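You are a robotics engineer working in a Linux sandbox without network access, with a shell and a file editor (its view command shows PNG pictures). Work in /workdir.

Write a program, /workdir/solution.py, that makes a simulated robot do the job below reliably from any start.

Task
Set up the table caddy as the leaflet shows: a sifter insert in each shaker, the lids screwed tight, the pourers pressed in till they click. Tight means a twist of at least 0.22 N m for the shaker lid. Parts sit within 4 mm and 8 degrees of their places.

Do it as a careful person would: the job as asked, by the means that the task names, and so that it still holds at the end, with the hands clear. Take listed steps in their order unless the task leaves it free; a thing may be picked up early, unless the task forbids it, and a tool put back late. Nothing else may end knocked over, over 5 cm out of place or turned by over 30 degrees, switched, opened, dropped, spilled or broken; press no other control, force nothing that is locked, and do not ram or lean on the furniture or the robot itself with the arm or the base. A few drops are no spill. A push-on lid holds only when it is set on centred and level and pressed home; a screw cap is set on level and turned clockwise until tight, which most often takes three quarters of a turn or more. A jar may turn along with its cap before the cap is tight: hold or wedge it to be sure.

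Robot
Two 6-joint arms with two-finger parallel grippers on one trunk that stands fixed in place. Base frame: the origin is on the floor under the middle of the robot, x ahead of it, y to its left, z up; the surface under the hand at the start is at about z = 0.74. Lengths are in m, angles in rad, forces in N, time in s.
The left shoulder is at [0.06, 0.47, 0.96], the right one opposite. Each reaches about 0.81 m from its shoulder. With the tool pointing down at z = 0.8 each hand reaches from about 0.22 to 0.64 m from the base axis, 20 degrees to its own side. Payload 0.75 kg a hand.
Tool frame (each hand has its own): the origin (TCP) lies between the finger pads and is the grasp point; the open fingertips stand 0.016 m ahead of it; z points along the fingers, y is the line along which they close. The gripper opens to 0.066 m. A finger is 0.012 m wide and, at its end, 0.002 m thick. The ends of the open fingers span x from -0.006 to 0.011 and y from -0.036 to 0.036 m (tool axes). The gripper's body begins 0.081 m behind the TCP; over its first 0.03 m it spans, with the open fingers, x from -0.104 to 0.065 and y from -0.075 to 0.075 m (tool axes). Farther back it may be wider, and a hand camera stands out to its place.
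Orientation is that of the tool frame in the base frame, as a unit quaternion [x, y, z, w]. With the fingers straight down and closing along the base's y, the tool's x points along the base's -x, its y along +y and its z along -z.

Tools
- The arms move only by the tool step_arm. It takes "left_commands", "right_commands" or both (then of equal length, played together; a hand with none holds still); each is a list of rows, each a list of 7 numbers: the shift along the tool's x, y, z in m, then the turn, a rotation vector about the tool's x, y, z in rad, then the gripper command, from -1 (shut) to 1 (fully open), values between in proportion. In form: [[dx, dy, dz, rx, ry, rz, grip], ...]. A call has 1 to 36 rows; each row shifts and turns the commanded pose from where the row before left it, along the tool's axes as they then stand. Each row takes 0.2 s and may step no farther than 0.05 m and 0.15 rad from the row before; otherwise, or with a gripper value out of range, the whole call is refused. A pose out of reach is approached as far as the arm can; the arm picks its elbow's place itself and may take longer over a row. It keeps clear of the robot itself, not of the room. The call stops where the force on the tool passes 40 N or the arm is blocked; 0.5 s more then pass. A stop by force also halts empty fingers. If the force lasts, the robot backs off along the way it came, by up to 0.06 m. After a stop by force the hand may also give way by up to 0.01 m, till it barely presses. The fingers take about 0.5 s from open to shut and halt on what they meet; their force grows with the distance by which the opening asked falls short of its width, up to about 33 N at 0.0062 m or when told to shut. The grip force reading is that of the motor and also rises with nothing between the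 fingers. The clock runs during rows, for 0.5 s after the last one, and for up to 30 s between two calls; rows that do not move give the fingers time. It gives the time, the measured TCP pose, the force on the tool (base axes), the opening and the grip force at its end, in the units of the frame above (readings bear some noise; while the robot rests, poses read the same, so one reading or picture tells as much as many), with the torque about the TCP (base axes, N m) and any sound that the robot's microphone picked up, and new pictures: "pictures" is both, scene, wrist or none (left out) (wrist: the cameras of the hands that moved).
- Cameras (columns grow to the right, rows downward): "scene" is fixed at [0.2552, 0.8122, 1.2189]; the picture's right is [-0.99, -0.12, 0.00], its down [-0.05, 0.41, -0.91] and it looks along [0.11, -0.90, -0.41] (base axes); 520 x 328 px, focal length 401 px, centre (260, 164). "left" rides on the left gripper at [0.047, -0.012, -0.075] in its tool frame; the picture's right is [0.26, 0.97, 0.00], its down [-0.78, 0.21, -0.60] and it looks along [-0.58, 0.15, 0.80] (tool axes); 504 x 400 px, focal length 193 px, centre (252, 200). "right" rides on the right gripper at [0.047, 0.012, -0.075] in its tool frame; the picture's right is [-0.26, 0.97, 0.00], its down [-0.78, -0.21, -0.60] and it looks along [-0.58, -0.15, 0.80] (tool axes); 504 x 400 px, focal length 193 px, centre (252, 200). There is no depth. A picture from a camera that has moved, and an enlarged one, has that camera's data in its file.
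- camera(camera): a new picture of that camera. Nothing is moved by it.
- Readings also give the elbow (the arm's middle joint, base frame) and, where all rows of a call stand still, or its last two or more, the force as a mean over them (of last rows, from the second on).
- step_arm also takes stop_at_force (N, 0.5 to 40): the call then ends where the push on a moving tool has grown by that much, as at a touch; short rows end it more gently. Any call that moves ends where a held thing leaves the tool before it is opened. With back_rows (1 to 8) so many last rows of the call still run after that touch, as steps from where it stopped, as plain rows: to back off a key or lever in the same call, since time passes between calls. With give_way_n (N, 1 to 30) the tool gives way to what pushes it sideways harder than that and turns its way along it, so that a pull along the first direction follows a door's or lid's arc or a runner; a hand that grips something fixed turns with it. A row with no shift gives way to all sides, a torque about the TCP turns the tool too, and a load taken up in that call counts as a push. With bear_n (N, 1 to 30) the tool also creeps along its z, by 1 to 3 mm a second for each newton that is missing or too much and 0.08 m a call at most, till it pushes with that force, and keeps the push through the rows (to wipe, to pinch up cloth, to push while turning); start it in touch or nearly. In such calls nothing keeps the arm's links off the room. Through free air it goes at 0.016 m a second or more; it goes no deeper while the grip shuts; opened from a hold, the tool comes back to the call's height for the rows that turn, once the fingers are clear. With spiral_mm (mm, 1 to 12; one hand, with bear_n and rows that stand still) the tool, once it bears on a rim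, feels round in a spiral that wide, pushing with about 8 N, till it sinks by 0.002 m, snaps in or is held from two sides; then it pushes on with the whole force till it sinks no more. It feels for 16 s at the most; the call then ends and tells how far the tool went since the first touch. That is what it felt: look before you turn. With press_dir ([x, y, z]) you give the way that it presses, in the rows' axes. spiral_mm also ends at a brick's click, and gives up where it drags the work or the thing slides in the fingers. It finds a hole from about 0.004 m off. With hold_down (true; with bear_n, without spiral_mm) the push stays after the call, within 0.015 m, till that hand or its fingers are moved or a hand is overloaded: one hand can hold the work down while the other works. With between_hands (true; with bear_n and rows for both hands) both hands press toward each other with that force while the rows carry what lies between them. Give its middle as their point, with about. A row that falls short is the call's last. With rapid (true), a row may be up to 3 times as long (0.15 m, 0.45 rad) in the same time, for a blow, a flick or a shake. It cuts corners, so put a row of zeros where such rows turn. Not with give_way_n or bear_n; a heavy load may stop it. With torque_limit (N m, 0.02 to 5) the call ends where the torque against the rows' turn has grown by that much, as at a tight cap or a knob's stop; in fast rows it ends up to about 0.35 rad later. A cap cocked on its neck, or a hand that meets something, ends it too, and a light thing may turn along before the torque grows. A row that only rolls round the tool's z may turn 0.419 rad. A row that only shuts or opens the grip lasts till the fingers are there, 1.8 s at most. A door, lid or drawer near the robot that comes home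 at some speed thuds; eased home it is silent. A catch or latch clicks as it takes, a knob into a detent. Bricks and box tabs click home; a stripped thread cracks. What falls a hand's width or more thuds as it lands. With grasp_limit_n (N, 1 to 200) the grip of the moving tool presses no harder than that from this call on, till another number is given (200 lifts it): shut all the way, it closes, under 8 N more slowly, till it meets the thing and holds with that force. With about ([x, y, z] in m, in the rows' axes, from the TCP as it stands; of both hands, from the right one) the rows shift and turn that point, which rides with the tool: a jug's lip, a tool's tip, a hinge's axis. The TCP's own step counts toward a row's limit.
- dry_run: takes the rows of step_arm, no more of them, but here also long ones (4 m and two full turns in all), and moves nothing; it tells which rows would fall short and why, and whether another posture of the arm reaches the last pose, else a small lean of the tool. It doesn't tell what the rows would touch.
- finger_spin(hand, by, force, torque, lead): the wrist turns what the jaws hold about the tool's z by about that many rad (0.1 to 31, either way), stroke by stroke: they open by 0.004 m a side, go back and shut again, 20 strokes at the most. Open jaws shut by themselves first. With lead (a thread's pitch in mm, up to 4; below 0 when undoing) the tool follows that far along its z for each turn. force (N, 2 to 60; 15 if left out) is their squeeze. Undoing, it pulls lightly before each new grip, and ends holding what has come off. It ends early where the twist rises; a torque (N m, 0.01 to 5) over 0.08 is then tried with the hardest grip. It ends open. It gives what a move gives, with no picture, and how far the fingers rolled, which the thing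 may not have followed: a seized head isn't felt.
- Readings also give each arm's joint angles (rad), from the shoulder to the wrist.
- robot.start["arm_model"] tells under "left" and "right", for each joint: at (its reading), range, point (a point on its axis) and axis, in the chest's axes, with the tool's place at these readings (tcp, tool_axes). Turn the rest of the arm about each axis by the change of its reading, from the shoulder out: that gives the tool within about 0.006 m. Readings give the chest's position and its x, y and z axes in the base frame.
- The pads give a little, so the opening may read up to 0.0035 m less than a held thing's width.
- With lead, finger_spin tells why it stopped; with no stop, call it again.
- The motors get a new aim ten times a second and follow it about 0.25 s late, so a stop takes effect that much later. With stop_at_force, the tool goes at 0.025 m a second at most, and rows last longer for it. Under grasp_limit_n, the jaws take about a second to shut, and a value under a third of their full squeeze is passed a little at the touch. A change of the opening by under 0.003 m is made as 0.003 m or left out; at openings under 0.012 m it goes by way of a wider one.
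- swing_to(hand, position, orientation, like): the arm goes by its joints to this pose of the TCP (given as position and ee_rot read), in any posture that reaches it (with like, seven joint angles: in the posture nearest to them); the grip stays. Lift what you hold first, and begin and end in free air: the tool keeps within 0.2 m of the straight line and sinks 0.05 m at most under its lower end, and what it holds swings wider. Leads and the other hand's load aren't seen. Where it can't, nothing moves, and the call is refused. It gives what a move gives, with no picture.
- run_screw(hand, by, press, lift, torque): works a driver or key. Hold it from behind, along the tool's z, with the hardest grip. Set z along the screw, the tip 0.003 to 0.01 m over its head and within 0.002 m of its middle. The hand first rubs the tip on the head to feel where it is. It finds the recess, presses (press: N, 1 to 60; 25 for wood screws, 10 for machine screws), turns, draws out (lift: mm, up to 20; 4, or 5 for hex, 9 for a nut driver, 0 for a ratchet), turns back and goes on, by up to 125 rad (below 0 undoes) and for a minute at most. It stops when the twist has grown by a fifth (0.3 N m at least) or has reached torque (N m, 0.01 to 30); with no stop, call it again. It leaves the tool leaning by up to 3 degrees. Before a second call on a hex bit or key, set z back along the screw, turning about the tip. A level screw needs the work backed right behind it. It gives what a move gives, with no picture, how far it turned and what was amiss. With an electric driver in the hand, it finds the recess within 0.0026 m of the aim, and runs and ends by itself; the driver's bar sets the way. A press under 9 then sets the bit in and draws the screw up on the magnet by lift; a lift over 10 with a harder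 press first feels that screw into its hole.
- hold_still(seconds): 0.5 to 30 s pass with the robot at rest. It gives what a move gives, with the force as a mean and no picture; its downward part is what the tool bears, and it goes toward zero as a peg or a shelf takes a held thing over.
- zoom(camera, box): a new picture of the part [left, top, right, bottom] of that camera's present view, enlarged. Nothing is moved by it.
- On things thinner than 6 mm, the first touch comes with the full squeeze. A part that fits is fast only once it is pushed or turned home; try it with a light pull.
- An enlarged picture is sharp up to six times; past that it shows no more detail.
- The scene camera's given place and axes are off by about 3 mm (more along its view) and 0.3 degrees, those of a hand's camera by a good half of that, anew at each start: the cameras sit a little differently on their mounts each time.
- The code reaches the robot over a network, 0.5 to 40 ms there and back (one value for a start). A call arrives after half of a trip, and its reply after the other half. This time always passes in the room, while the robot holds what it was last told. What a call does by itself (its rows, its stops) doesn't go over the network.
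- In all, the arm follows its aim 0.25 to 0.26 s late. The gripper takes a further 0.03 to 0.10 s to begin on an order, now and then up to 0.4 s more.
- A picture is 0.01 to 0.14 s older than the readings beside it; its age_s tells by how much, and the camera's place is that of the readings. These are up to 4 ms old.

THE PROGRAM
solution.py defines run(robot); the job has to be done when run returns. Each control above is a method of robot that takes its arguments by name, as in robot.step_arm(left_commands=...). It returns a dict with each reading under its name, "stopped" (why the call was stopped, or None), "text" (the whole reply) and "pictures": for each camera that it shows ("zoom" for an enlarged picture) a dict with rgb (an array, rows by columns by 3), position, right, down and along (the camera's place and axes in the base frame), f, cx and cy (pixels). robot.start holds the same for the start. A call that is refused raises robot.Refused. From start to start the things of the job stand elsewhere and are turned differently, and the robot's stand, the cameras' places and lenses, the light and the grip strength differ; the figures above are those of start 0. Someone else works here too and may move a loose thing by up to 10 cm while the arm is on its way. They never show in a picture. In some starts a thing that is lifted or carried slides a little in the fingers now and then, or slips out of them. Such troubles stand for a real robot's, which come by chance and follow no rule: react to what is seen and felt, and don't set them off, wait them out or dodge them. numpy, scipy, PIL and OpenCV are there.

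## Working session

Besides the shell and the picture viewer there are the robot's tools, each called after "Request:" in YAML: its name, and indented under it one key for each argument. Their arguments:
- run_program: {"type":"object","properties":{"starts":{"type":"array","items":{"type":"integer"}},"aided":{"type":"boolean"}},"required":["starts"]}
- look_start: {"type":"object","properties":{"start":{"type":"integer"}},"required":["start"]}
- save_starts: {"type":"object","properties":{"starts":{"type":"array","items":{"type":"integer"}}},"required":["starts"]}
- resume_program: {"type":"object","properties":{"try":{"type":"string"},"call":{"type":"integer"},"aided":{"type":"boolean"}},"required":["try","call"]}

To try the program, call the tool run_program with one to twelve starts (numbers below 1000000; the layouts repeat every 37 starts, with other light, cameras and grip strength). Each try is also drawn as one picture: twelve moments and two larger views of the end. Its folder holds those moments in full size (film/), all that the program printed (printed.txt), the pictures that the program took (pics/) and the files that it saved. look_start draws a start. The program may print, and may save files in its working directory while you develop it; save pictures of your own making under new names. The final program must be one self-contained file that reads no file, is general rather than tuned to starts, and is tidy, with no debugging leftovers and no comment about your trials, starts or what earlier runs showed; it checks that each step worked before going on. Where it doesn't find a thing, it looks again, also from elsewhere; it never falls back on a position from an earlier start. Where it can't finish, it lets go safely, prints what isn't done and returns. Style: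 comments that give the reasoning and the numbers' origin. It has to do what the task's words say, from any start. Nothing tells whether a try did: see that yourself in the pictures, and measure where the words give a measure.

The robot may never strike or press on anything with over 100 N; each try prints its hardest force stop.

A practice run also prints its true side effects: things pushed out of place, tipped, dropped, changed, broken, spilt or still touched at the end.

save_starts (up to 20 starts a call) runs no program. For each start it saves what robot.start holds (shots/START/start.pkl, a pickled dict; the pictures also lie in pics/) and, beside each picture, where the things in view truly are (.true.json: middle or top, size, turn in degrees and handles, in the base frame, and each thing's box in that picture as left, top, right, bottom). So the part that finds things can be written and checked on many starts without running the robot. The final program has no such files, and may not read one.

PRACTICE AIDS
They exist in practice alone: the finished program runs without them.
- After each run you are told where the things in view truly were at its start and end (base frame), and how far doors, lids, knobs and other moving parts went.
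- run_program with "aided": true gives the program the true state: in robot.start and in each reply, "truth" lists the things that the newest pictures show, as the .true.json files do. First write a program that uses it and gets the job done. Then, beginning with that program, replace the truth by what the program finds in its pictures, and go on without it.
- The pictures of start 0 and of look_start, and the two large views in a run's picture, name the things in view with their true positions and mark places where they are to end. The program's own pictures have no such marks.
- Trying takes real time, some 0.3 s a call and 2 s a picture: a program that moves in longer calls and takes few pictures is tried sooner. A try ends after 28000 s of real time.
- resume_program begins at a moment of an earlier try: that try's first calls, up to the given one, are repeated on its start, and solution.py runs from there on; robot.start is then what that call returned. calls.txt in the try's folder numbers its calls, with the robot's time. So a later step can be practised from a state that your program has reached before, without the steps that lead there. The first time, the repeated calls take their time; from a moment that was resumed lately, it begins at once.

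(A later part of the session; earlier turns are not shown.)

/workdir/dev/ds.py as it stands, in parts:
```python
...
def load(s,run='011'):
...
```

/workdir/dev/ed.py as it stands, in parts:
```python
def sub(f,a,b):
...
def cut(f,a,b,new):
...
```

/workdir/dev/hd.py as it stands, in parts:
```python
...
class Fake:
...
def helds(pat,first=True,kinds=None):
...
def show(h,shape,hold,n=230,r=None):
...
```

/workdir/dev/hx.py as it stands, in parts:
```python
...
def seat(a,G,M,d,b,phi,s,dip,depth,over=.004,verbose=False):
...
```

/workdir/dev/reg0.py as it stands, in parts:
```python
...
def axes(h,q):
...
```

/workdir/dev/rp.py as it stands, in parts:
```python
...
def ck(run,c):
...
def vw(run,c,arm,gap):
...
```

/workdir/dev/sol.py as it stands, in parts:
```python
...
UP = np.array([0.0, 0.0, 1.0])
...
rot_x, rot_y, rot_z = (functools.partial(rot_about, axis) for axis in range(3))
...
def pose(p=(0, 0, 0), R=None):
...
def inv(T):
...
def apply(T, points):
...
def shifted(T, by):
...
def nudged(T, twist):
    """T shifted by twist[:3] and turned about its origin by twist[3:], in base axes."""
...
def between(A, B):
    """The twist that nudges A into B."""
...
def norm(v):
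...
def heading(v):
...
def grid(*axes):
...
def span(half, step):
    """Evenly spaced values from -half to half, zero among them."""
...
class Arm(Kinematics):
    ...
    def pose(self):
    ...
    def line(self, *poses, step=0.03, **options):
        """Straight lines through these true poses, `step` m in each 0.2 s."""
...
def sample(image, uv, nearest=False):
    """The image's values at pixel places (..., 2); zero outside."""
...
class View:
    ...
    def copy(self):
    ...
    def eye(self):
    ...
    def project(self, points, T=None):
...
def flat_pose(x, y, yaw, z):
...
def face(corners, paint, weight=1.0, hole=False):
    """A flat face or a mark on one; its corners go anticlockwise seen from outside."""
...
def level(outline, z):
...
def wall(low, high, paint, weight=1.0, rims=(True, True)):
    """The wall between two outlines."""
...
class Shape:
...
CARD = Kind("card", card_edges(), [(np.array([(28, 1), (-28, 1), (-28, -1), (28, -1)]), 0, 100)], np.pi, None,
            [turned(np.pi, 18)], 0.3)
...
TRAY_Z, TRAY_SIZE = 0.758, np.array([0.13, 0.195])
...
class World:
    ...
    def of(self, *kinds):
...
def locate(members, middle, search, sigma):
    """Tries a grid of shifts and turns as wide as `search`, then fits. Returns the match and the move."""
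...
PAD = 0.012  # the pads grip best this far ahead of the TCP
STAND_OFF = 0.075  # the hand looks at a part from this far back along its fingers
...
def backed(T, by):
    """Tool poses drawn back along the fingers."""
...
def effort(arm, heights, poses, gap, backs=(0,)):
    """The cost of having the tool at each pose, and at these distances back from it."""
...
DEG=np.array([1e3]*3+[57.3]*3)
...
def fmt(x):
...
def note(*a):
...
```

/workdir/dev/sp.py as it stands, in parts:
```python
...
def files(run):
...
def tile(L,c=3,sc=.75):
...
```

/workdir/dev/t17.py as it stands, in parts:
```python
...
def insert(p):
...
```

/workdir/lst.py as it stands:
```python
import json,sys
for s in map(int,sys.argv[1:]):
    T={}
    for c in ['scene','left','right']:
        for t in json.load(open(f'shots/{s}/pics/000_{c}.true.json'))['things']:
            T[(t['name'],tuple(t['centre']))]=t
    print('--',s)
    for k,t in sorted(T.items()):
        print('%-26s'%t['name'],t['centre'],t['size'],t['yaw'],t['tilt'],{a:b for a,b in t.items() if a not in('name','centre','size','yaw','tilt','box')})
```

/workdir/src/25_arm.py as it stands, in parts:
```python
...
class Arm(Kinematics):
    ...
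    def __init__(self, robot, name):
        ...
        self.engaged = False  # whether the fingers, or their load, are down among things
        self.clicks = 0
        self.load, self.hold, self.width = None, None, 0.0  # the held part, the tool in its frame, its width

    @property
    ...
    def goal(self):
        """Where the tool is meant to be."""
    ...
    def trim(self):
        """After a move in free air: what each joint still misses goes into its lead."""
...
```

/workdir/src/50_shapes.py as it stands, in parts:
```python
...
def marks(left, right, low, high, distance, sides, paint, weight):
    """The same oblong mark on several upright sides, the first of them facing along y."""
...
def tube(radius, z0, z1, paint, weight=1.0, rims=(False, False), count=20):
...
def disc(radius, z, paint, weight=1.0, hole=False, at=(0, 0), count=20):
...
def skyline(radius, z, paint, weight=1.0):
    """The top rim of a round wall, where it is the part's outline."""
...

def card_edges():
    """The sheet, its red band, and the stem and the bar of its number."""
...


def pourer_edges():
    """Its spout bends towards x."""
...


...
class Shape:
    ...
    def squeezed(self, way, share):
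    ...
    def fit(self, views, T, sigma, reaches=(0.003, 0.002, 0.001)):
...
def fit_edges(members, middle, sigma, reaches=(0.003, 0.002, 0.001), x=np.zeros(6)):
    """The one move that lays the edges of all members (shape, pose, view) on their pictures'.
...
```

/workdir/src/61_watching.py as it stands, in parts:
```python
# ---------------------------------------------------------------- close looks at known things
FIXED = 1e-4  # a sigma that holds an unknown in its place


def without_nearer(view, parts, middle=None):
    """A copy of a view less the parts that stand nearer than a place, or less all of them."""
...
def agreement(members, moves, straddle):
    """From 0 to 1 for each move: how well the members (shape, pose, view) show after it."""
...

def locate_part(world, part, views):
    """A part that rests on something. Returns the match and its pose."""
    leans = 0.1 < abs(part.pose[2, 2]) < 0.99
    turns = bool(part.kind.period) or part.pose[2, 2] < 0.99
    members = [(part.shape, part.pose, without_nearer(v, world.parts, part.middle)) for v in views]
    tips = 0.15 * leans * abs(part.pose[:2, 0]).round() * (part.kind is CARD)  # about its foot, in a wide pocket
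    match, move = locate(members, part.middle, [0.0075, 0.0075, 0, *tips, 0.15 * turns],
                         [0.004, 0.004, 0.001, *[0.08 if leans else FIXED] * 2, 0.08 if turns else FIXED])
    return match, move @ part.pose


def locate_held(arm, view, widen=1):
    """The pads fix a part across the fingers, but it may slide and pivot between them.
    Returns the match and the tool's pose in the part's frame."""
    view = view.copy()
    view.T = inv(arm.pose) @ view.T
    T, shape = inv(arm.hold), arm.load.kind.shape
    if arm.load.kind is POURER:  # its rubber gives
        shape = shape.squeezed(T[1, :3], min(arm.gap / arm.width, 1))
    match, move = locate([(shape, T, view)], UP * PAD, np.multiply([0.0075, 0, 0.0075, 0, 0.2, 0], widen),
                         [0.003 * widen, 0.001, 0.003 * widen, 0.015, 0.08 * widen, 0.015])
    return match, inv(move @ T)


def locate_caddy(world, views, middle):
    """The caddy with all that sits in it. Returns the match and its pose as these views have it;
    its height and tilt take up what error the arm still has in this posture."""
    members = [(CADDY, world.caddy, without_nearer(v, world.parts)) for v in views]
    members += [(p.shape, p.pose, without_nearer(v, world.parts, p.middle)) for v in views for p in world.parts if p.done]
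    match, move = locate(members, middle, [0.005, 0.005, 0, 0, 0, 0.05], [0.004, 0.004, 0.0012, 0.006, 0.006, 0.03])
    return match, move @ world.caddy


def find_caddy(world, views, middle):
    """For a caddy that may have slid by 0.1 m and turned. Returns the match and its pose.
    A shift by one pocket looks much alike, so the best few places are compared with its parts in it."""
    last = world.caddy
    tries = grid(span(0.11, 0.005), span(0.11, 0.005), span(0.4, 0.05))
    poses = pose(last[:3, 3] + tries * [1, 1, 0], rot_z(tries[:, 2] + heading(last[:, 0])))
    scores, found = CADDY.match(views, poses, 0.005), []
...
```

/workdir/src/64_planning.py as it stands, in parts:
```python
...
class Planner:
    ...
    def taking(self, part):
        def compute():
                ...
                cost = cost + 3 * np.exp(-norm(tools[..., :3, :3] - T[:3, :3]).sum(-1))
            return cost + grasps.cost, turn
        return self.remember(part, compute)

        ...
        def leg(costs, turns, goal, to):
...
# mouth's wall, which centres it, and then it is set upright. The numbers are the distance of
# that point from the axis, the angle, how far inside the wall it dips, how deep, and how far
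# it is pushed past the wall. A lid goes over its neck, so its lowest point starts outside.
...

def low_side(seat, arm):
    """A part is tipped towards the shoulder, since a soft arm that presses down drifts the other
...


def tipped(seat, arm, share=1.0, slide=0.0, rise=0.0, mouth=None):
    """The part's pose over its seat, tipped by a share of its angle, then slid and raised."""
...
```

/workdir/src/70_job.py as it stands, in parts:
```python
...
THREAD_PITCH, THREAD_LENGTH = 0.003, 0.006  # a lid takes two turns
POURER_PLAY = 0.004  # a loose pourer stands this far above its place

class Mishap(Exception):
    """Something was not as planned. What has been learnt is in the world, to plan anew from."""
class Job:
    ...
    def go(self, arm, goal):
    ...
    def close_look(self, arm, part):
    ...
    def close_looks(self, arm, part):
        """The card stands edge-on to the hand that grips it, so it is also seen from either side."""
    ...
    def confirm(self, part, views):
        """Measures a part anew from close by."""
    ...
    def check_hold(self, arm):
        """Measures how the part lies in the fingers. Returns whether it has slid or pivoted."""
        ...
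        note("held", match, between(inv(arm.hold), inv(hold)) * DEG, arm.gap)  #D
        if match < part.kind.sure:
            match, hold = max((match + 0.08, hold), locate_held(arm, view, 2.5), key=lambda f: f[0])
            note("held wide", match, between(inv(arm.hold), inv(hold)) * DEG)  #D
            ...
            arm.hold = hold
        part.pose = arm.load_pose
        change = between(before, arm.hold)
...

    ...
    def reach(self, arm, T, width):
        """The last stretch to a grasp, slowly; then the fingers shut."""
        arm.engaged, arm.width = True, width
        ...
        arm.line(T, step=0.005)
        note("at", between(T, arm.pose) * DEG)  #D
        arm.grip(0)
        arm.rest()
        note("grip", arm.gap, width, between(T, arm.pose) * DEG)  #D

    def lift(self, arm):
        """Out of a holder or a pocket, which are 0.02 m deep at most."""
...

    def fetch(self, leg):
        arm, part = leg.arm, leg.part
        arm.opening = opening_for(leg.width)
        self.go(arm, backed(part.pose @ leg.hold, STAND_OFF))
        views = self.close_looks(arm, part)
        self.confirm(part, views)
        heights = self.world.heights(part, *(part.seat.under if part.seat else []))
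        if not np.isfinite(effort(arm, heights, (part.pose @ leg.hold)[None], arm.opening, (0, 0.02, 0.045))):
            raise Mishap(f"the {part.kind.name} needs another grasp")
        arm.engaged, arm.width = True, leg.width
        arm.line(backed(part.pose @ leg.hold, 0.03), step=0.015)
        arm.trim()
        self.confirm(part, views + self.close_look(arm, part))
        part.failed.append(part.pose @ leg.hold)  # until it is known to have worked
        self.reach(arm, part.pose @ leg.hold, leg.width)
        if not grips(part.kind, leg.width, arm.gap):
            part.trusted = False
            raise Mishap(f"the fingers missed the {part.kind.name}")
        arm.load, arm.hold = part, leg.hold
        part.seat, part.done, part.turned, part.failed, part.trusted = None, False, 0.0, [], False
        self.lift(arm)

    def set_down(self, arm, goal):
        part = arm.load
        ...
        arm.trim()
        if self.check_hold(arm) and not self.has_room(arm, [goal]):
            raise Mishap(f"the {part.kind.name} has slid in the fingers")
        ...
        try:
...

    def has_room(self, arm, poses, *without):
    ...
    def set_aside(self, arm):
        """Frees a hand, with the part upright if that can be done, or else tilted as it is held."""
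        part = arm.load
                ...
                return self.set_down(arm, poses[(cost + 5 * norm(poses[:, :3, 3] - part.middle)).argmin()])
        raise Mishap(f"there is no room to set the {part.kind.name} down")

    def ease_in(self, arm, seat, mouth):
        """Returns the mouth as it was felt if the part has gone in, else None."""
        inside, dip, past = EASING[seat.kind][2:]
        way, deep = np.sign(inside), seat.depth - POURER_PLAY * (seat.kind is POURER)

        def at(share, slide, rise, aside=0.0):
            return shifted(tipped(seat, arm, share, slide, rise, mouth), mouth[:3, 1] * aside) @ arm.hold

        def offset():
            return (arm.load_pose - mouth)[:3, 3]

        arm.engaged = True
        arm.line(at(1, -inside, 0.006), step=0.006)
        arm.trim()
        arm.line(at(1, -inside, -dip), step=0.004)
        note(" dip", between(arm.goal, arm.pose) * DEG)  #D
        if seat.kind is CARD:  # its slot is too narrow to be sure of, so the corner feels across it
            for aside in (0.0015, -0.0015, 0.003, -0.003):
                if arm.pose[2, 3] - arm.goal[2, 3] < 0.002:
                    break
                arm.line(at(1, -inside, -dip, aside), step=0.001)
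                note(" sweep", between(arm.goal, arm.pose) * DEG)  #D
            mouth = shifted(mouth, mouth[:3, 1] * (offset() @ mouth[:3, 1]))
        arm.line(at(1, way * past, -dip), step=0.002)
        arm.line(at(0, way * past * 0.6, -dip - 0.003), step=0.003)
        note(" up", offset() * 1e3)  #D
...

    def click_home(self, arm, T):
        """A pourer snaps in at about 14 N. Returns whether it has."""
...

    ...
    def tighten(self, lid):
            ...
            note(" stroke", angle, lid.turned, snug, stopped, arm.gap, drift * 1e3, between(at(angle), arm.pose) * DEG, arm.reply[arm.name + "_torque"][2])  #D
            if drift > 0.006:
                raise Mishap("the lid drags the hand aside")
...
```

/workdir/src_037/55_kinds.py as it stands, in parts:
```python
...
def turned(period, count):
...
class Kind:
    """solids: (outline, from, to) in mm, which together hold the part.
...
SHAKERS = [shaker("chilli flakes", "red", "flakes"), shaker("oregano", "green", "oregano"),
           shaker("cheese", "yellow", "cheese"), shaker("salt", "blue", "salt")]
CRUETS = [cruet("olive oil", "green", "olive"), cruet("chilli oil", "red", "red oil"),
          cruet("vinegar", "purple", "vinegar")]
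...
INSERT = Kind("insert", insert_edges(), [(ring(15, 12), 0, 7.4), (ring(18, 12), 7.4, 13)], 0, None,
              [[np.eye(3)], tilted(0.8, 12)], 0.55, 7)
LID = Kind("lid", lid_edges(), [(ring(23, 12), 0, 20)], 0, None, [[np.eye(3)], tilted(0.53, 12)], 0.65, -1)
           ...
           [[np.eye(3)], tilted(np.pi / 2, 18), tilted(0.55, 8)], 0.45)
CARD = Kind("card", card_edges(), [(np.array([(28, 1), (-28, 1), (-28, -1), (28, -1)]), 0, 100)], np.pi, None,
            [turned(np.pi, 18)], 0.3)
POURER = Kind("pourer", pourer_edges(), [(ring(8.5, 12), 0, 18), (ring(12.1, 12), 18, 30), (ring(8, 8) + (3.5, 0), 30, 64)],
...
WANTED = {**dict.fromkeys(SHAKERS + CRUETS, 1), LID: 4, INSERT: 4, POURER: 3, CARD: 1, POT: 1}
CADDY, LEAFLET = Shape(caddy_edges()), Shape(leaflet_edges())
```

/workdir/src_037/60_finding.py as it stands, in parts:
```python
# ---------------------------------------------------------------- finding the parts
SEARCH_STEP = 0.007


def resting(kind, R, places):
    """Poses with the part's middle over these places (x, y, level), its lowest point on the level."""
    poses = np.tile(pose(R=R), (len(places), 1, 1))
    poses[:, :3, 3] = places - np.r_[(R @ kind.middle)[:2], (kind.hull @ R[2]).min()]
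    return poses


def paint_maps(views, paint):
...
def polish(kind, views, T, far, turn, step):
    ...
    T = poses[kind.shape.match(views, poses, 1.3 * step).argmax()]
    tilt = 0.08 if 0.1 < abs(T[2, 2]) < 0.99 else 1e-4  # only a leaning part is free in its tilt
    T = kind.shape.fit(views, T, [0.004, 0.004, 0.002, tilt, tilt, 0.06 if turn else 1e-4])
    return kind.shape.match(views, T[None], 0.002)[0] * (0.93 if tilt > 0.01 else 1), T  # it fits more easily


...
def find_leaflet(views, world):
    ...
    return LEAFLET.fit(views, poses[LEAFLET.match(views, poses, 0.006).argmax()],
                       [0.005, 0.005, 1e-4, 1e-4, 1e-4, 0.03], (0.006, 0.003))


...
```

View /workdir/m.png

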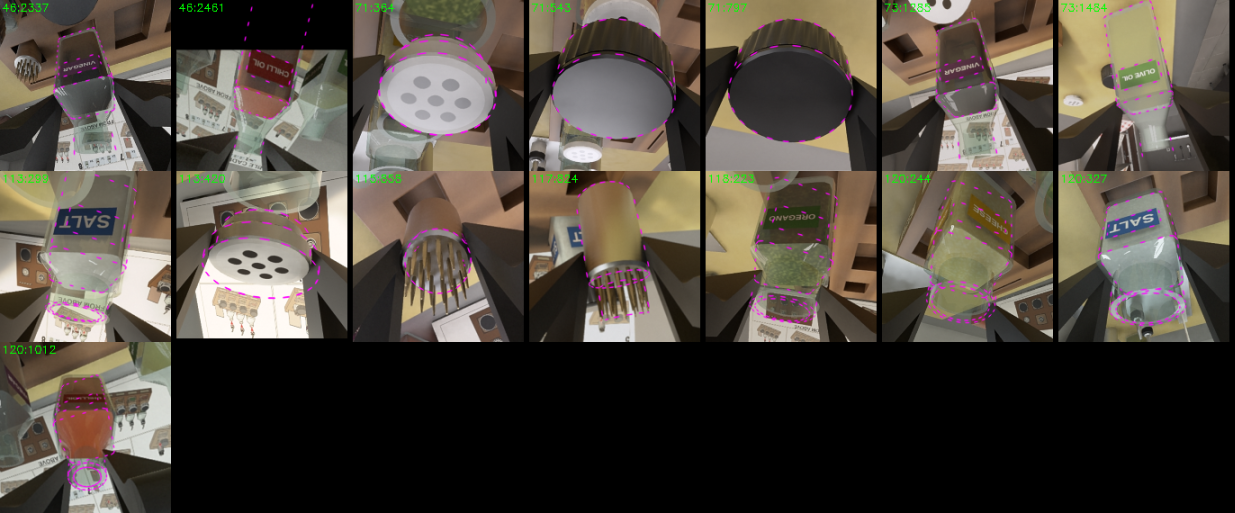

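```bash
cd /workdir/runs; grep -h '!!' 03[6-9]*/log.txt | cut -d' ' -f4- | sed 's/[0-9.]\+/N/g' | cut -c1-150 | sort | uniq -c | sort -rn | head -20; echo; grep 'TROUBLE' 03[6-9]*/log.txt | sed 's/\/log.txt:[0-9]* [0-9]* TROUBLE//' | sort | uniq -c | cut -c1-130; ls 039_start111; cat 039_start111/*.txt | grep -i -m5 'slip\|slid'
```

```text
     49 step_arm stopped in row N (left hand): the force on the tool passed its limit at N N (the readings are from after the stop); the commanded pose is now
     22 step_arm stopped in row N (right hand): the torque grew by the amount asked; the commanded pose is now the measured one None
     14 step_arm stopped in row N (left hand): the torque grew by the amount asked; the commanded pose is now the measured one None
      2 step_arm stopped in row N (right hand): the held thing left the tool; the commanded pose is now the measured one None
      2 step_arm stopped in row N (right hand): the force on the tool passed its limit at N N (the readings are from after the stop); the commanded pose is no
      1 step_arm stopped in row N (left hand): the held thing left the tool; the commanded pose is now the measured one None

      8 037_start46 Mishap('the card has moved')
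     15 037_start46 Mishap('the fingers missed the pourer')
      1 037_start46 Mishap('the insert does not go in')
      1 037_start46 Mishap('the pourer needs another grasp')
      1 037_start46 Stopped('stopped in row 4 (left hand): the held thing left the tool; the commanded pose is now the measured on
      8 037_start71 Mishap('the card has moved')
      1 037_start71 Mishap('the cheese needs another grasp')
      1 037_start71 Mishap('the fingers missed the insert')
     15 037_start71 Mishap('the fingers missed the pourer')
      1 037_start71 Mishap('the insert does not go in')
      1 037_start71 Mishap('the insert has moved')
      1 037_start71 Mishap('the lid does not go in')
      3 037_start71 Mishap('the lid needs another grasp')
      1 037_start71 Mishap('the pourer needs another grasp')
      2 037_start73 Mishap('the card has moved')
     14 037_start73 Mishap('the fingers missed the pourer')
      2 037_start73 Mishap('the insert does not go in')
      1 037_start73 Mishap('the olive oil does not go in')
      2 037_start73 Mishap('the olive oil has moved')
      1 037_start73 Mishap('the olive oil needs another grasp')
      2 037_start73 Mishap('the pourer needs another grasp')
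      1 037_start73 Mishap('the salt does not go in')
      1 037_start73 Mishap('the vinegar does not go in')
      1 037_start73 Stopped('stopped in row 1 (right hand): the force on the tool passed its limit at 45 N (the readings are from 
      2 037_start73 Stopped('stopped in row 2 (left hand): the force on the tool passed its limit at 45 N (the readings are from a
      1 037_start73 Stopped('stopped in row 2 (left hand): the force on the tool passed its limit at 46 N (the readings are from a
      4 037_start73 Stopped('stopped in row 2 (left hand): the force on the tool passed its limit at 48 N (the readings are from a
      1 037_start73 Stopped('stopped in row 2 (left hand): the force on the tool passed its limit at 50 N (the readings are from a
      2 037_start73 Stopped('stopped in row 3 (left hand): the force on the tool passed its limit at 41 N (the readings are from a
      4 037_start73 Stopped('stopped in row 3 (left hand): the force on the tool passed its limit at 42 N (the readings are from a
      6 037_start73 Stopped('stopped in row 3 (left hand): the force on the tool passed its limit at 43 N (the readings are from a
      7 037_start73 Stopped('stopped in row 3 (left hand): the force on the tool passed its limit at 44 N (the readings are from a
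      3 037_start73 Stopped('stopped in row 3 (left hand): the force on the tool passed its limit at 45 N (the readings are from a
      9 037_start73 Stopped('stopped in row 3 (left hand): the force on the tool passed its limit at 46 N (the readings are from a
      7 037_start73 Stopped('stopped in row 3 (left hand): the force on the tool passed its limit at 47 N (the readings are from a
      2 037_start73 Stopped('stopped in row 3 (left hand): the force on the tool passed its limit at 48 N (the readings are from a
      1 037_start73 Stopped('stopped in row 3 (left hand): the force on the tool passed its limit at 49 N (the readings are from a
      1 037_start73 Stopped('stopped in row 3 (right hand): the force on the tool passed its limit at 41 N (the readings are from 
      1 039_start111 the salt has moved
      1 039_start112 the insert has slid in the fingers
    104 039_start112 there is no room to set the insert down
      1 039_start113 the insert does not go in
    104 039_start113 there is no room to set the insert down
      1 039_start114 the lid drags the hand aside
      1 039_start115 the toothpicks has moved
      1 039_start115 the toothpicks has slid in the fingers
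      1 039_start116 the insert does not go in
      1 039_start117 the card does not go in
      1 039_start118 the fingers missed the salt
      1 039_start119 the salt has moved
      2 039_start120 out of reach
      1 039_start121 the insert needs another grasp
      1 039_start122 the insert has slid in the fingers
calls.txt
ck
film
film.png
log.txt
pics
printed.txt
solution.py
```

```bash
cd /workdir/runs; grep -B7 -A3 'held thing left' 03[6-9]*/log.txt | cut -c1-190; grep -h 'grip' 039*/log.txt | wc -l
```

```text
037_start46/log.txt-2405 2632 way 2 [0.4, 1.0]
037_start46/log.txt-2408 2646 way 1 [1.0]
037_start46/log.txt-2411 2650 confirm chilli oil 0.4883 [0.5 1.6 -2.0 -0.0 0.0 -0.1]
037_start46/log.txt-2414 2652 confirm chilli oil 0.5175 [-0.1 -0.2 -0.3 -0.0 0.0 0.2]
037_start46/log.txt-2416 2655 at [-2.7 -3.5 -2.5 0.5 -0.3 -0.2]
037_start46/log.txt-2418 2657 grip 0.0236 0.0244 [-2.4 -4.2 -2.6 0.1 -0.6 -0.3]
037_start46/log.txt-2419 2658 way 3 [1.0, 1.0, 0.4]
037_start46/log.txt:2420 2660 !! step_arm stopped in row 4 (left hand): the held thing left the tool; the commanded pose is now the measured one None
037_start46/log.txt:2420 2660 TROUBLE Stopped('stopped in row 4 (left hand): the held thing left the tool; the commanded pose is now the measured one')
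037_start46/log.txt-2422 2662 way 1 [1.0]
037_start46/log.txt-2427 2665 way 1 [0.4]
037_start46/log.txt-2433 2678 way 1 [1.0]
--
037_start71/log.txt-743 919 way 1 [1.0]
037_start71/log.txt-746 924 caddy 0.6747 [0.3 0.3 1.2 0.2 0.3 0.4]
037_start71/log.txt-750 936  stroke 2.351 2.351 0 0.0442 [-1.8 -1.2 0.5 0.1 -0.0 0.0] 0.14 None
037_start71/log.txt-754 952  stroke 2.348 4.7 0 0.0442 [-0.4 -0.2 0.9 -0.3 0.0 0.0] 0.05 None
037_start71/log.txt-758 968  stroke 2.342 7.042 0 0.0439 [-1.2 -0.5 0.3 -0.3 0.3 -0.0] 0.14 None
037_start71/log.txt-762 985  stroke 2.345 9.386 0 0.0439 [1.6 -1.9 2.3 -0.3 0.4 -0.0] 0.12 None
037_start71/log.txt-766 1002  stroke 2.344 11.73 0 0.0439 [0.9 -1.7 1.3 -0.3 0.4 -0.0] 0.11 None
037_start71/log.txt:770 1018 !! step_arm stopped in row 33 (right hand): the held thing left the tool; the commanded pose is now the measured one None
037_start71/log.txt:770 1018  stroke 2.079 13.81 1 0.0439 [-12.0 10.9 0.6 0.3 0.8 0.0] -0.07 stopped in row 33 (right hand): the held thing left the tool; the commanded pose is now the measu
037_start71/log.txt:774 1031 !! step_arm stopped in row 18 (right hand): the held thing left the tool; the commanded pose is now the measured one None
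037_start71/log.txt:774 1031  stroke 1.117 14.93 2 0.0444 [4.6 -6.9 1.2 -0.0 0.5 0.0] -0.09 stopped in row 18 (right hand): the held thing left the tool; the commanded pose is now the measur
037_start71/log.txt-778 1035 caddy 0.4196 [6.2 6.5 2.9 -0.9 0.2 1.6]
037_start71/log.txt-779 1035 TIGHT 14.93 2 0.1651 [0.8 -0.0 -1.2 -3.3 -4.0 -0.0]
037_start71/log.txt-779 1035 ck cpu 30
108
```

```bash
cd /workdir/dev; export OMP_NUM_THREADS=1 OPENBLAS_NUM_THREADS=1; cat t21.py; grep -A14 'LEG card' ../runs/039*/log.txt | cut -c20-170 | head -50; python3 ../lst.py 6 | grep -i 'card\|tray\|holder'; python3 sp.py 039_start117 $(grep -A8 'LEG card' ../runs/039_start117/log.txt | head -1 | cut -d' ' -f1 | xargs -I{} python3 -c "
import sp
print(*[c for c in sp.files('039_start117') if c>{}][:6])")
```

```text
from hd import *
L=[]
for run,cs in(('039_start117',(844,847,850,853)),('039_start120',(870,873,876,879))):
    job=ck(run,cs[0]-3);W=job.world;p=W.of(CARD)[0];arm=job.arms[1];V=[vw(run,c,arm,.026) for c in cs]
    print(fmt(p.middle),np.degrees(heading(p.pose[:,0])),np.degrees(heading(W.tray[:,0])))
    for n in(3,4):
        m,p.pose=locate_part(W,p,V[:n]);print(m,fmt(p.middle),np.degrees(heading(p.pose[:,0])),fmt(p.pose[:3,2]))
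    L+=[crop(v,p.middle,.065,300,CARD.shape,p.pose)[...,::-1] for v in V]
tile(L,4,1)
7/log.txt:840 1081 LEG card right 0.3434 0.002 0.075 0.6 [0.452 -0.353 0.808] card [0.432 0.076 0.762]
7/log.txt-840 1081 way 1 [1.0]
7/log.txt-841 1085 way 1 [1.0]
7/log.txt-844 1087 way 1 [1.0]
7/log.txt-847 1090 way 1 [1.0]
7/log.txt-850 1092 confirm card 0.3468 [-3.4 2.3 0.8 0.0 -0.0 -6.2]
7/log.txt-853 1094 confirm card 0.4279 [2.3 -1.2 2.2 -0.0 -0.0 -2.3]
7/log.txt-855 1096 at [-0.2 0.9 -0.1 0.4 0.2 0.1]
7/log.txt-857 1098 grip 0.0012 0.002 [1.1 -0.2 -0.8 -0.1 0.1 0.2]
7/log.txt-858 1100 way 2 [1.0, 1.0]
7/log.txt-862 1109 held 0 [0.0 -0.0 0.0 0.0 0.0 0.0] 0.0009
7/log.txt-862 1109 held wide 0.08 [0.0 -0.0 0.0 0.0 0.0 0.0]
7/log.txt-864 1110 caddy 0.58 [1.4 2.4 1.3 0.3 0.4 0.5]
7/log.txt-866 1112  dip [0.9 -0.1 5.6 0.3 -0.2 -0.1]
7/log.txt-867 1113  sweep [0.8 0.2 5.7 0.4 0.2 -0.4]

0/log.txt:866 1183 LEG card right 0.04 0.002 0.075 0.3 [0.457 -0.404 0.803] card [0.536 -0.176 0.762]
0/log.txt-866 1183 way 1 [1.0]
0/log.txt-867 1186 way 1 [1.0]
0/log.txt-870 1188 way 1 [1.0]
0/log.txt-873 1190 way 1 [1.0]
0/log.txt-876 1192 confirm card 0.3796 [-9.0 0.8 1.8 0.0 -0.0 0.2]
0/log.txt-879 1195 confirm card 0.3753 [-0.2 0.3 0.2 0.0 -0.0 0.7]
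0/log.txt-881 1197 at [0.1 -0.9 0.1 -0.2 0.0 -0.1]
0/log.txt-883 1199 grip 0.0013 0.002 [1.0 -0.5 -0.6 -0.1 -0.5 0.7]
0/log.txt-884 1200 way 1 [1.0]
0/log.txt-887 1203 held 0.02586 [-0.0 0.0 -0.0 0.0 0.0 0.0] 0.0008
0/log.txt-887 1203 held wide 0.1059 [-0.0 0.0 -0.0 0.0 0.0 0.0]
0/log.txt-889 1204 caddy 0.5569 [0.1 0.4 0.3 0.3 0.1 0.1]
0/log.txt-891 1206  dip [0.3 -0.8 -0.1 0.3 0.1 0.0]
0/log.txt-893 1210  up [-1.4 -2.7 -10.3]Traceback (most recent call last):
  File "/workdir/dev/../lst.py", line 5, in <module>
    for t in json.load(open(f'shots/{s}/pics/000_{c}.true.json'))['things']:
                       ~~~~^^^^^^^^^^^^^^^^^^^^^^^^^^^^^^^^^^^^^
FileNotFoundError: [Errno 2] No such file or directory: 'shots/6/pics/000_scene.true.json'
```

```bash
cd /workdir/dev; export OMP_NUM_THREADS=1 OPENBLAS_NUM_THREADS=1; cd ..; for n in 6 9; do python3 lst.py $n | grep -i 'card\|tray\|holder'; done; cd dev; python3 sp.py 039_start117 844 847 850 039_start120 870 873 876
```

```text
table card                 [0.453, -0.35, 0.808] [0.056, 0.002, 0.1] -90.0 2 {'foot_top_z': [0.758, 0.858]}
table card                 [0.453, -0.4, 0.808] [0.056, 0.002, 0.1] -90.0 2 {'foot_top_z': [0.758, 0.858]}
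```

View /workdir/m.png

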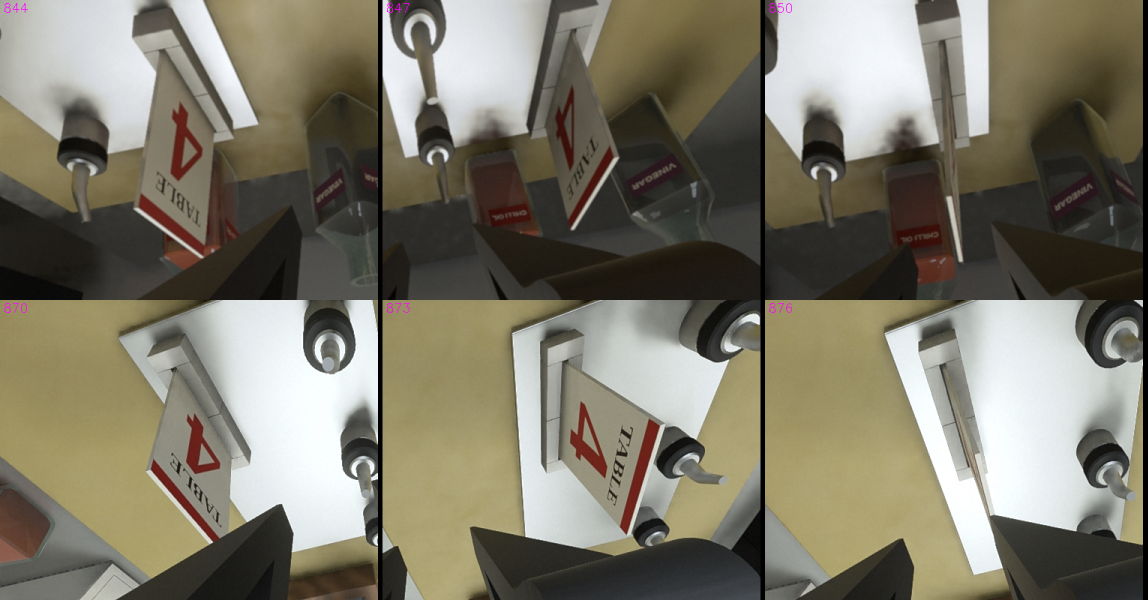

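```bash
cd /workdir/dev; export OMP_NUM_THREADS=1 OPENBLAS_NUM_THREADS=1; cd ..; for n in $(seq 0 36); do python3 lst.py $n | grep -i 'card' | cut -c26-90; done | awk '{print $3,$7,$8}' | sort | uniq -c; cd dev
cat > t23.py <<'E'
from hd import *
L=[]
box=np.array([(28,1),(-28,1),(-28,-1),(28,-1)])
S=Shape(wall(level(box,14),level(box,100),'mirror',1,(False,True))+face(level(box,100),'paper'))
for run,cs in(('039_start117',(844,847,850,853)),('039_start120',(870,873,876,879))):
    job=ck(run,cs[0]-3);W=job.world;p=W.of(CARD)[0];arm=job.arms[1];V=[vw(run,c,arm,.026) for c in cs]
    T=flat_pose(.453,-.35 if '117' in run else -.4,np.pi/2,TRAY_Z);T[:2,3]=p.pose[:2,3]
    m,mv=locate([(S,T,v) for v in V],apply(T,CARD.middle),[.0075,.0075,0,0,0,.05],[.004,.004,.002,.02,.02,.05]);T=mv@T
    print(m,fmt(apply(T,CARD.middle)),np.degrees(heading(T[:,0])),fmt(T[:3,2]),np.degrees(heading(W.tray[:,0])))
    for v in V[:2]:
        s=np.sign(apply(inv(T),v.eye)[1])
        g=grid(np.arange(110,-5,-.25),np.arange(-35,35,.25));P=np.c_[-s*g[:,1],np.full(len(g),s),g[:,0]]/1e3
        im=sample(v.rgb,v.project(apply(T,P))).reshape(460,280,3)[...,::-1].copy()
        for z in range(0,101,10): cv2.line(im,(0,440-4*z),(280,440-4*z),(255,255,0),1) if z in(0,100) else cv2.line(im,(130,440-4*z),(150,440-4*z),(255,255,0),1)
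        for x in(-28,-20,-10,0,10,20,28): cv2.line(im,(140+4*x,0 if abs(x)==28 else 270),(140+4*x,460 if abs(x)==28 else 290),(255,255,0),1)
        L.append(im)
tile(L,4,1)
E
python3 t23.py
```

```text
      1 0.808] -89.0 2
     35 0.808] -90.0 2
0.7357751740563303 [0.452 -0.353 0.808] 89.3076575242105 [-0.087 -0.005 0.996] -2.291831180523293
0.6378147158578177 [0.450 -0.403 0.805] 90.39068140546863 [-0.057 -0.014 0.998] 0.0
```

View /workdir/m.png

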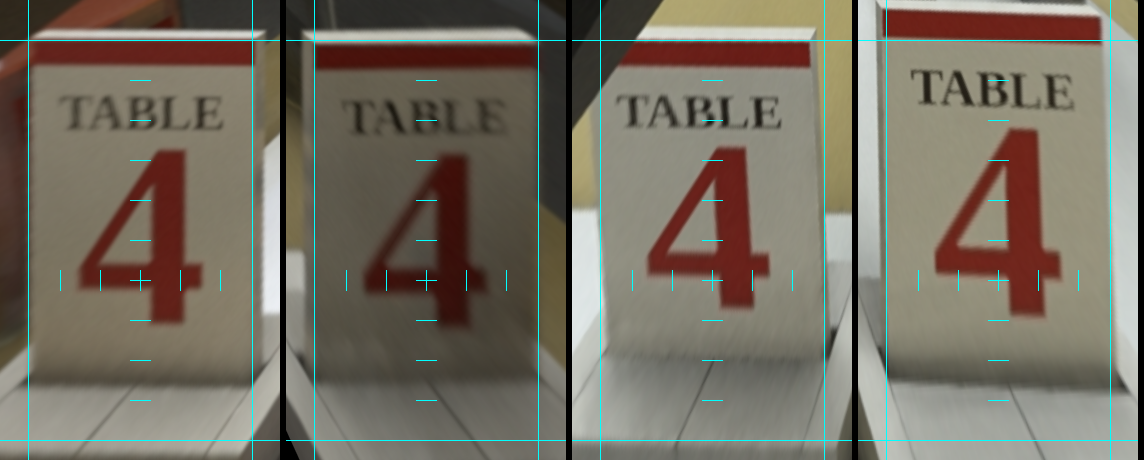

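```bash
cd /workdir/dev; export OMP_NUM_THREADS=1 OPENBLAS_NUM_THREADS=1
cat > e1.py <<'E'
from ed import *
# shapes
cut('50_shapes.py','def card_edges','def pourer_edges','''SHEET = np.array([(28, 1), (-28, 1), (-28, -1), (28, -1)])


def card_edges():
    """The sheet above its holder, its red band, and the stem and the bar of its number."""
    return (wall(level(SHEET, 15), level(SHEET, 100), "mirror", 0.7, (False, False)) + face(level(SHEET, 100), "paper", 0.5)
            + marks(-28, 28, 93.2, 100, 1, 2, "red", 1.0)
            + marks(3.3, 11.5, 29.5, 72, 1, 2, "red", 1.0) + marks(-15.5, 15.5, 37, 43.5, 1, 2, "red", 1.0))


''')
sub('55_kinds.py','''CARD = Kind("card", card_edges(), [(np.array([(28, 1), (-28, 1), (-28, -1), (28, -1)]), 0, 100)], np.pi, None,
            [turned(np.pi, 18)], 0.3)''','''CARD = Kind("card", card_edges(), [(SHEET, 0, 100)], np.pi, None,
            [[R @ rot_x(lean) for R in turned(np.pi, 18) for lean in (0, -0.08, 0.08)]], 0.3)''')
sub('55_kinds.py','''CADDY, LEAFLET =''','''# In the hand, a pale wall is seen from close by and mirrors the board; toothpicks hide the pot's far rim.
HELD = {INSERT: Shape(tube(18, 7.4, 12.2, "mirror", 0.7, (True, False)) + disc(18, 12.6, "white")
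                      + skyline(18.1, 12.6, "mirror", 0.7) + tube(15, 0.5, 7.4, "mirror", 0.7, (True, False))),
        POT: Shape(tube(15, 0, 42.5, "mirror", 1.0, (True, True)))}
CADDY, LEAFLET =''')
sub('60_finding.py','''SEARCH_STEP = 0.007
''','''SEARCH_STEP = 0.007
FIXED = 1e-4  # a sigma that holds an unknown in its place


def tilt_play(kind, T):
    """How far a resting part may tilt about the base's x and y: the card about its foot, since its
    holder is wider than itself, and other parts only where they lean on something."""
    free = abs(T[:2, 0]).round() if kind is CARD else np.full(2, 0.1 < abs(T[2, 2]) < 0.99)
    return np.maximum(0.08 * free, FIXED)
''')
sub('60_finding.py','''    tilt = 0.08 if 0.1 < abs(T[2, 2]) < 0.99 else 1e-4  # only a leaning part is free in its tilt
    T = kind.shape.fit(views, T, [0.004, 0.004, 0.002, tilt, tilt, 0.06 if turn else 1e-4])
    return kind.shape.match(views, T[None], 0.002)[0] * (0.93 if tilt > 0.01 else 1), T  # it fits more easily
''','''    tilt = tilt_play(kind, T)
    T = kind.shape.fit(views, T, [0.004, 0.004, 0.0004 if kind is CARD else 0.002, *tilt, 0.06 if turn else FIXED])
    return kind.shape.match(views, T[None], 0.002)[0] * (0.93 if tilt.max() > FIXED else 1), T  # a leaning part fits more easily
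''')
sub('60_finding.py','[0.005, 0.005, 1e-4, 1e-4, 1e-4, 0.03]','[0.005, 0.005, FIXED, FIXED, FIXED, 0.03]')
sub('61_watching.py','''FIXED = 1e-4  # a sigma that holds an unknown in its place

''','')
cut('61_watching.py','def locate_part','def locate_caddy','''def locate_part(world, part, views):
    """A part that rests on something. Returns the match and its pose."""
    views = [without_nearer(v, world.parts, part.middle) for v in views]
    turns, tilt = bool(part.kind.period) or part.pose[2, 2] < 0.99, tilt_play(part.kind, part.pose)
    starts, found = [part.pose], []
    if abs(part.pose[2, 2]) < 0.1:  # which end of a lying part is which shows best from close by
        centre = apply(part.pose, np.average(part.shape.points, 0, part.shape.weight))
        starts.append(pose(centre, rot_z(np.pi)) @ pose(-centre) @ part.pose)
    for T in starts:
        match, move = locate([(part.shape, T, v) for v in views], apply(T, part.kind.middle),
                             [0.0075, 0.0075, 0, *tilt * (part.kind is CARD), 0.15 * turns],
                             [0.004, 0.004, 0.0005 if part.kind is CARD else 0.001, *tilt, 0.08 if turns else FIXED])
        found.append((match - 0.03 * len(found), move @ T))
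    return max(found, key=lambda f: f[0])


def locate_held(arm, view):
    """The pads fix a part across the fingers, but it may slide and pivot between them. That is rare,
    and edges behind it can mislead, so the farther it would have gone, the better it has to match.
    Returns the match and the tool's pose in the part's frame."""
    kind, T = arm.load.kind, inv(arm.hold)
    shape = HELD.get(kind, kind.shape)
    if kind is POURER:  # its rubber gives
        shape = shape.squeezed(T[1, :3], min(arm.gap / arm.width, 1))
    pads = pose(UP * PAD, rot_y(np.arctan2(T[0, 2], T[2, 2])))  # with z along the part
    view, T = view.copy(), inv(pads) @ T
    view.T = inv(arm.pose @ pads) @ view.T
    twists = grid(span(0.01, 0.002), [0], span(0.012, 0.002), [0], span(0.6, 0.05), [0])
    moves = pose(twists[:, :3], rot_y(twists[:, 4]))
    unusual = np.log1p(norm(twists / [0.0025, 1, 0.0025, 1, 0.05, 1]) ** 2)
    k = (agreement([(shape, T, view)], moves, 0.002) - 0.08 * unusual).argmax()
    slid = unusual[k] > 1.4
    T = moves[k] @ T if slid else T
    T = fit_edges([(shape, T, view)], np.zeros(3),
                  [0.0015, 0.001, 0.0015, 0.012, 0.04 if slid else 0.015, 0.05 if kind is POURER else 0.012]) @ T
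    return agreement([(shape, T, view)], np.eye(4)[None], 0.002)[0], inv(pads @ T)


''')
cut('70_job.py','        if match < part.kind.sure:\n            match, hold = max','        part.pose = arm.load_pose','''        if match > 0.7 * part.kind.sure:
            arm.hold = hold
''')
sub('70_job.py','''        self.go(arm, backed(part.pose @ leg.hold, STAND_OFF))
        views = self.close_looks(arm, part)
        self.confirm(part, views)
        heights = self.world.heights(part, *(part.seat.under if part.seat else []))
        if not np.isfinite(effort(arm, heights, (part.pose @ leg.hold)[None], arm.opening, (0, 0.02, 0.045))):
            raise Mishap(f"the {part.kind.name} needs another grasp")
        arm.engaged, arm.width = True, leg.width
        arm.line(backed(part.pose @ leg.hold, 0.03), step=0.015)
        arm.trim()
        self.confirm(part, views + self.close_look(arm, part))
        part.failed.append(part.pose @ leg.hold)  # until it is known to have worked
        self.reach(arm, part.pose @ leg.hold, leg.width)
''','''        self.go(arm, backed(part.pose @ leg.hold, STAND_OFF))
        views = self.close_looks(arm, part)
        arm.line(backed(self.aim_at(leg, views), 0.03), step=0.015)
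        arm.engaged, arm.width = True, leg.width
        arm.trim()
        T = self.aim_at(leg, views + self.close_look(arm, part))
        part.failed.append(T)  # until it is known to have worked
        miss = self.reach(arm, T, leg.width)
''')
sub('70_job.py','''        arm.load, arm.hold = part, leg.hold
''','''        # The pads centre the part and square it; the rest of the hand's miss stays in the hold.
        arm.load, arm.hold, arm.taken_at = part, leg.hold @ nudged(np.eye(4), miss * [1, 0, 1, 0, 1, 0]), T
''')
sub('70_job.py','''    def fetch(self, leg):
''','''    def aim_at(self, leg, views):
        """The tool's pose for a grasp, by close looks at the part."""
        part = leg.part
        self.confirm(part, views)
        T, heights = part.pose @ leg.hold, self.world.heights(part, *(part.seat.under if part.seat else []))
        room = effort(leg.arm, heights, T[None], leg.arm.opening, (0, 0.02, 0.045))
        if not np.isfinite(room) or norm(between(leg.arm.goal, T)[3:]) > 0.4:
            raise Mishap(f"the {part.kind.name} needs another grasp")
        return T

    def fetch(self, leg):
''')
sub('70_job.py','''        """The last stretch to a grasp, slowly; then the fingers shut."""''','''        """The last stretch to a grasp, slowly; then the fingers shut. Returns the miss, in tool axes."""''')
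sub('70_job.py','''        note("at", between(T, arm.pose) * DEG)  #D
''','''        miss = between(np.eye(4), inv(T) @ arm.pose)
        note("at", miss * DEG)  #D
''')
sub('70_job.py','''        note("grip", arm.gap, width, between(T, arm.pose) * DEG)  #D
''','''        note("grip", arm.gap, width, between(T, arm.pose) * DEG)  #D
        return miss
''')
sub('25_arm.py','''        self.clicks = 0
''','''        self.clicks = 0
        self.taken_at = None  # the tool's pose at its last grasp
''')
sub('70_job.py','''"""Frees a hand, with the part upright if that can be done, or else tilted as it is held."""''','''"""Frees a hand: with the part upright, or else tilted as it is held, or else back where it was."""''')
sub('70_job.py','''        raise Mishap(f"there is no room to set the {part.kind.name} down")
''','''        self.set_down(arm, arm.taken_at @ inv(arm.hold), True)
''')
sub('70_job.py','def set_down(self, arm, goal):','def set_down(self, arm, goal, anyhow=False):')
sub('70_job.py','''        if self.check_hold(arm) and not self.has_room(arm, [goal]):''','''        if not anyhow and self.check_hold(arm) and not self.has_room(arm, [goal]):''')
sub('70_job.py','if drift > 0.006:','if drift > 0.012:')
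cut('70_job.py','    def ease_in','    def click_home','''    def ease_in(self, arm, seat, mouth):
        """Returns the mouth as it was felt if the part has gone in, else None."""
        inside, dip, past, upright = EASING[seat.kind][2:]
        way, deep = np.sign(inside), seat.depth - POURER_PLAY * (seat.kind is POURER)

        def at(share, slide, rise, aside=0.0):
            return shifted(tipped(seat, arm, share, slide, rise, mouth), mouth[:3, 1] * aside) @ arm.hold

        def offset():
            return (arm.load_pose - mouth)[:3, 3]

        def dips(*poses):
            arm.line(*poses, step=0.004)
            note(" dip", between(arm.goal, arm.pose) * DEG, offset() @ mouth[:3, 1] * 1e3)  #D
            return arm.pose[2, 3] - arm.goal[2, 3] < 0.003

        arm.engaged = True
        arm.line(at(1, -inside, 0.006), step=0.006)
        arm.trim()
        if seat.kind is not CARD:
            dips(at(1, -inside, -dip))
        elif any(dips(arm.goal @ inv(arm.hold) @ pose(UP * 0) @ arm.hold, at(1, -inside, 0.005, aside), at(1, -inside, -dip / 2, aside))
                 for aside in TAPS):
            pass
''')
cut('70_job.py','        if seat.kind is not CARD:\n            dips','    def click_home','''        if seat.kind is CARD:  # its slot is too narrow to be sure of, so the corner taps for it
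            for aside in TAPS:
                if dips(at(1, -inside, -dip / 2, aside)) and dips(at(1, -inside, -dip, aside)):
                    break
                arm.line(at(1, -inside, 0.005, aside), step=0.006)
            else:
                return None
            mouth = shifted(mouth, mouth[:3, 1] * (offset() @ mouth[:3, 1]))
        else:
            dips(at(1, -inside, -dip))
        arm.line(at(1, way * past, -dip), step=0.002)
        arm.line(at(0, way * past * 0.6, -upright), step=0.003)
        note(" up", offset() * 1e3)  #D
        # The wall has shown where the mouth is; the part goes down with a little play from it.
        mouth = shifted(mouth, offset() * [1, 1, 0] - low_side(seat, arm) * way * past * 0.35)
        for depth in sorted({min(deep, 0.011), deep}):  # a part that is caught is not forced
            T = shifted(mouth, -UP * depth)
            arm.line(T @ arm.hold, step=0.004)
            note(" in", offset() * 1e3, arm.reply[arm.name + "_ft_force"])  #D
            if -offset()[2] < depth - 0.0035 and seat.kind is not CARD:  # a turn to and fro frees it
                arm.line(*(T @ pose(R=rot_z(a)) @ arm.hold for a in (0.06, -0.06, 0)), step=0.004)
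                note(" wiggle", offset() * 1e3)  #D
            if -offset()[2] < depth * 0.75 - 0.003:
                return None
        return mouth

''')
sub('70_job.py','''POURER_PLAY =''','''TAPS = np.array([0, 1, -1, 2, -2, 0.5, -0.5, 3, -3]) * 0.0012  # the slot is 1.5 mm wider than the card
POURER_PLAY =''')
cut('64_planning.py','# that point from the axis','def low_side','''# that point from the axis, the angle, how far inside the wall it dips, how deep, how far it is
# pushed past the wall, and how deep it is set upright. A lid goes over its neck, so its lowest
# point starts outside. A shaker rocks in its pocket, so its neck gives way to an insert.
EASING = {**dict.fromkeys(SHAKERS, (0.030, 0.15, 0.003, 0.003, 0.002, 0.006)),
          **dict.fromkeys(CRUETS, (0.030, 0.12, 0.003, 0.003, 0.002, 0.006)),
          POT: (0.015, 0.2, 0.003, 0.003, 0.002, 0.006), INSERT: (0.015, 0.27, 0.0035, 0.0035, 0.004, 0.004),
          LID: (0.020, 0.2, -0.002, 0.006, 0.0015, 0.009), CARD: (0.028, 0.25, 0.006, 0.008, 0.002, 0.008),
          POURER: (0.008, 0.15, 0.002, 0.002, 0.001, 0.005)}


''')
sub('64_planning.py','''            return cost + grasps.cost, turn
''','''            lever = norm((backed(tools, -PAD)[..., :3, 3] - part.middle)[..., :2])
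            return cost + grasps.cost + 8 * (lever > 0.047), turn  # a cruet that lies would pivot about its neck
''')
E
python3 e1.py; cd ..; python3 build.py; cd dev; cat t4.py; python3 t21.py
cat > t24.py <<'E'
from hd import *
L=[]
for h in helds('037,039',True,sys.argv[1:]):
    f=Fake(h['v'],h['kind'],h['hold'],h['gap'],h['w']);m,hold=locate_held(f,h['v'])
    e=between(inv(h['hold']),inv(hold))*DEG;print(h['run'],h['c'],'%.2f'%m,fmt(e))
    L+=[show(h,HELD.get(h['kind'],h['kind'].shape),hold,300)]
tile(L[:12],4,.9)
E
cp ../m.png ../m1.png; python3 t24.py card toothpicks
```

```text
from ds import *
import time
NAMES={'chilli flakes':'chilli flakes shaker','oregano':'oregano','cheese':'cheese','salt':'salt','olive oil':'olive','chilli oil':'chilli oil','vinegar':'vinegar','insert':'insert','lid':'lid','toothpicks':'pot','card':'card','pourer':'pourer'}
for s in map(int,sys.argv[1:]):
    K,V,c,b=loadc2(s);TR=truth(s%37);off=np.r_[c[:2,3]-TR[0]['centre'][:2],0];t=time.process_time()
    W=World(b,c);W.tray=find_tray(V[::3],W);W.leaflet=find_leaflet(V[::3],W);t1=time.process_time()-t
    faint=find_parts(V,W);F=[(p.kind,p.pose,p.match) for p in W.parts];out=[];used=set()
    for kind,T,m in F:
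        tr=[(norm(apply(T,kind.middle)-x['centre']-off),i,x) for i,x in enumerate(TR) if NAMES[kind.name] in x['name']]
        e,i,x=min(tr) if tr else (9,0,0);tilt=np.degrees(np.arccos(T[2,2]))
        if e<.02: used.add(i)
        out.append('%s%d%s%s'%(kind.name[:2]+kind.name[-1],m*100,'/%d'%tilt if tilt>4 else '',('*%d'%(e*1e3) if e>.0025 else '')+('!t%d'%x['tilt'] if abs(x['tilt']-tilt)>6 else '') if e<.02 else '?' if kind in(LID,POURER) else '(%.2f,%.2f)!!'%tuple(T[:2,3])))
    print(s,len(F),'%ds'%(time.process_time()-t),*[o for o in out if '!' in o or '/' in o or int(o[3:5])<45],'MISS',[x['name'] for i,x in enumerate(TR) if i and i not in used],[(round(m,2),k.name,p) for m,k,p in faint[:3]],'%.1f'%t1,*[np.r_[(inv(b)@T)[:2,3],heading(T[:,0])] for T in(W.tray,W.leaflet)],flush=True)
    pickle.dump((b,c,W.tray,W.leaflet,[(k.name,T) for k,T,m in F]),open(f'found{s}.pkl','wb'))
import resource;print(resource.getrusage(0).ru_maxrss)
[0.452 -0.353 0.808] 95.5183646350535 -2.291831180523293
0.7750326068255083 [0.452 -0.353 0.809] 89.30653307781292 [-0.090 0.005 0.996]
0.78381278734039 [0.452 -0.353 0.809] 89.31143815034508 [-0.089 0.005 0.996]
[0.457 -0.404 0.803] 88.15185501812029 0.0
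0.5528477922268891 [0.450 -0.403 0.805] 90.75867403732614 [-0.049 -0.001 0.999]
0.6046649326340123 [0.449 -0.402 0.805] 89.21688963200295 [-0.142 0.001 0.990]
037_start46 771 0.41 [-1.2 -0.7 -1.6 -0.2 0.6 0.1]
037_start71 996 0.50 [-27.5 0.0 -0.5 -0.0 -29.5 -0.0]
039_start115 858 0.64 [-19.4 0.2 -1.0 -0.2 -21.1 -0.0]
039_start117 824 0.47 [1.4 -0.8 -0.4 0.1 0.5 -0.1]
039_start117 862 0.73 [0.2 -0.6 -0.1 0.1 0.0 -0.1]
039_start120 850 0.41 [-0.3 -0.3 -1.1 -0.2 0.7 0.1]
039_start120 887 0.70 [-0.1 0.0 0.0 0.1 0.0 0.1]
```

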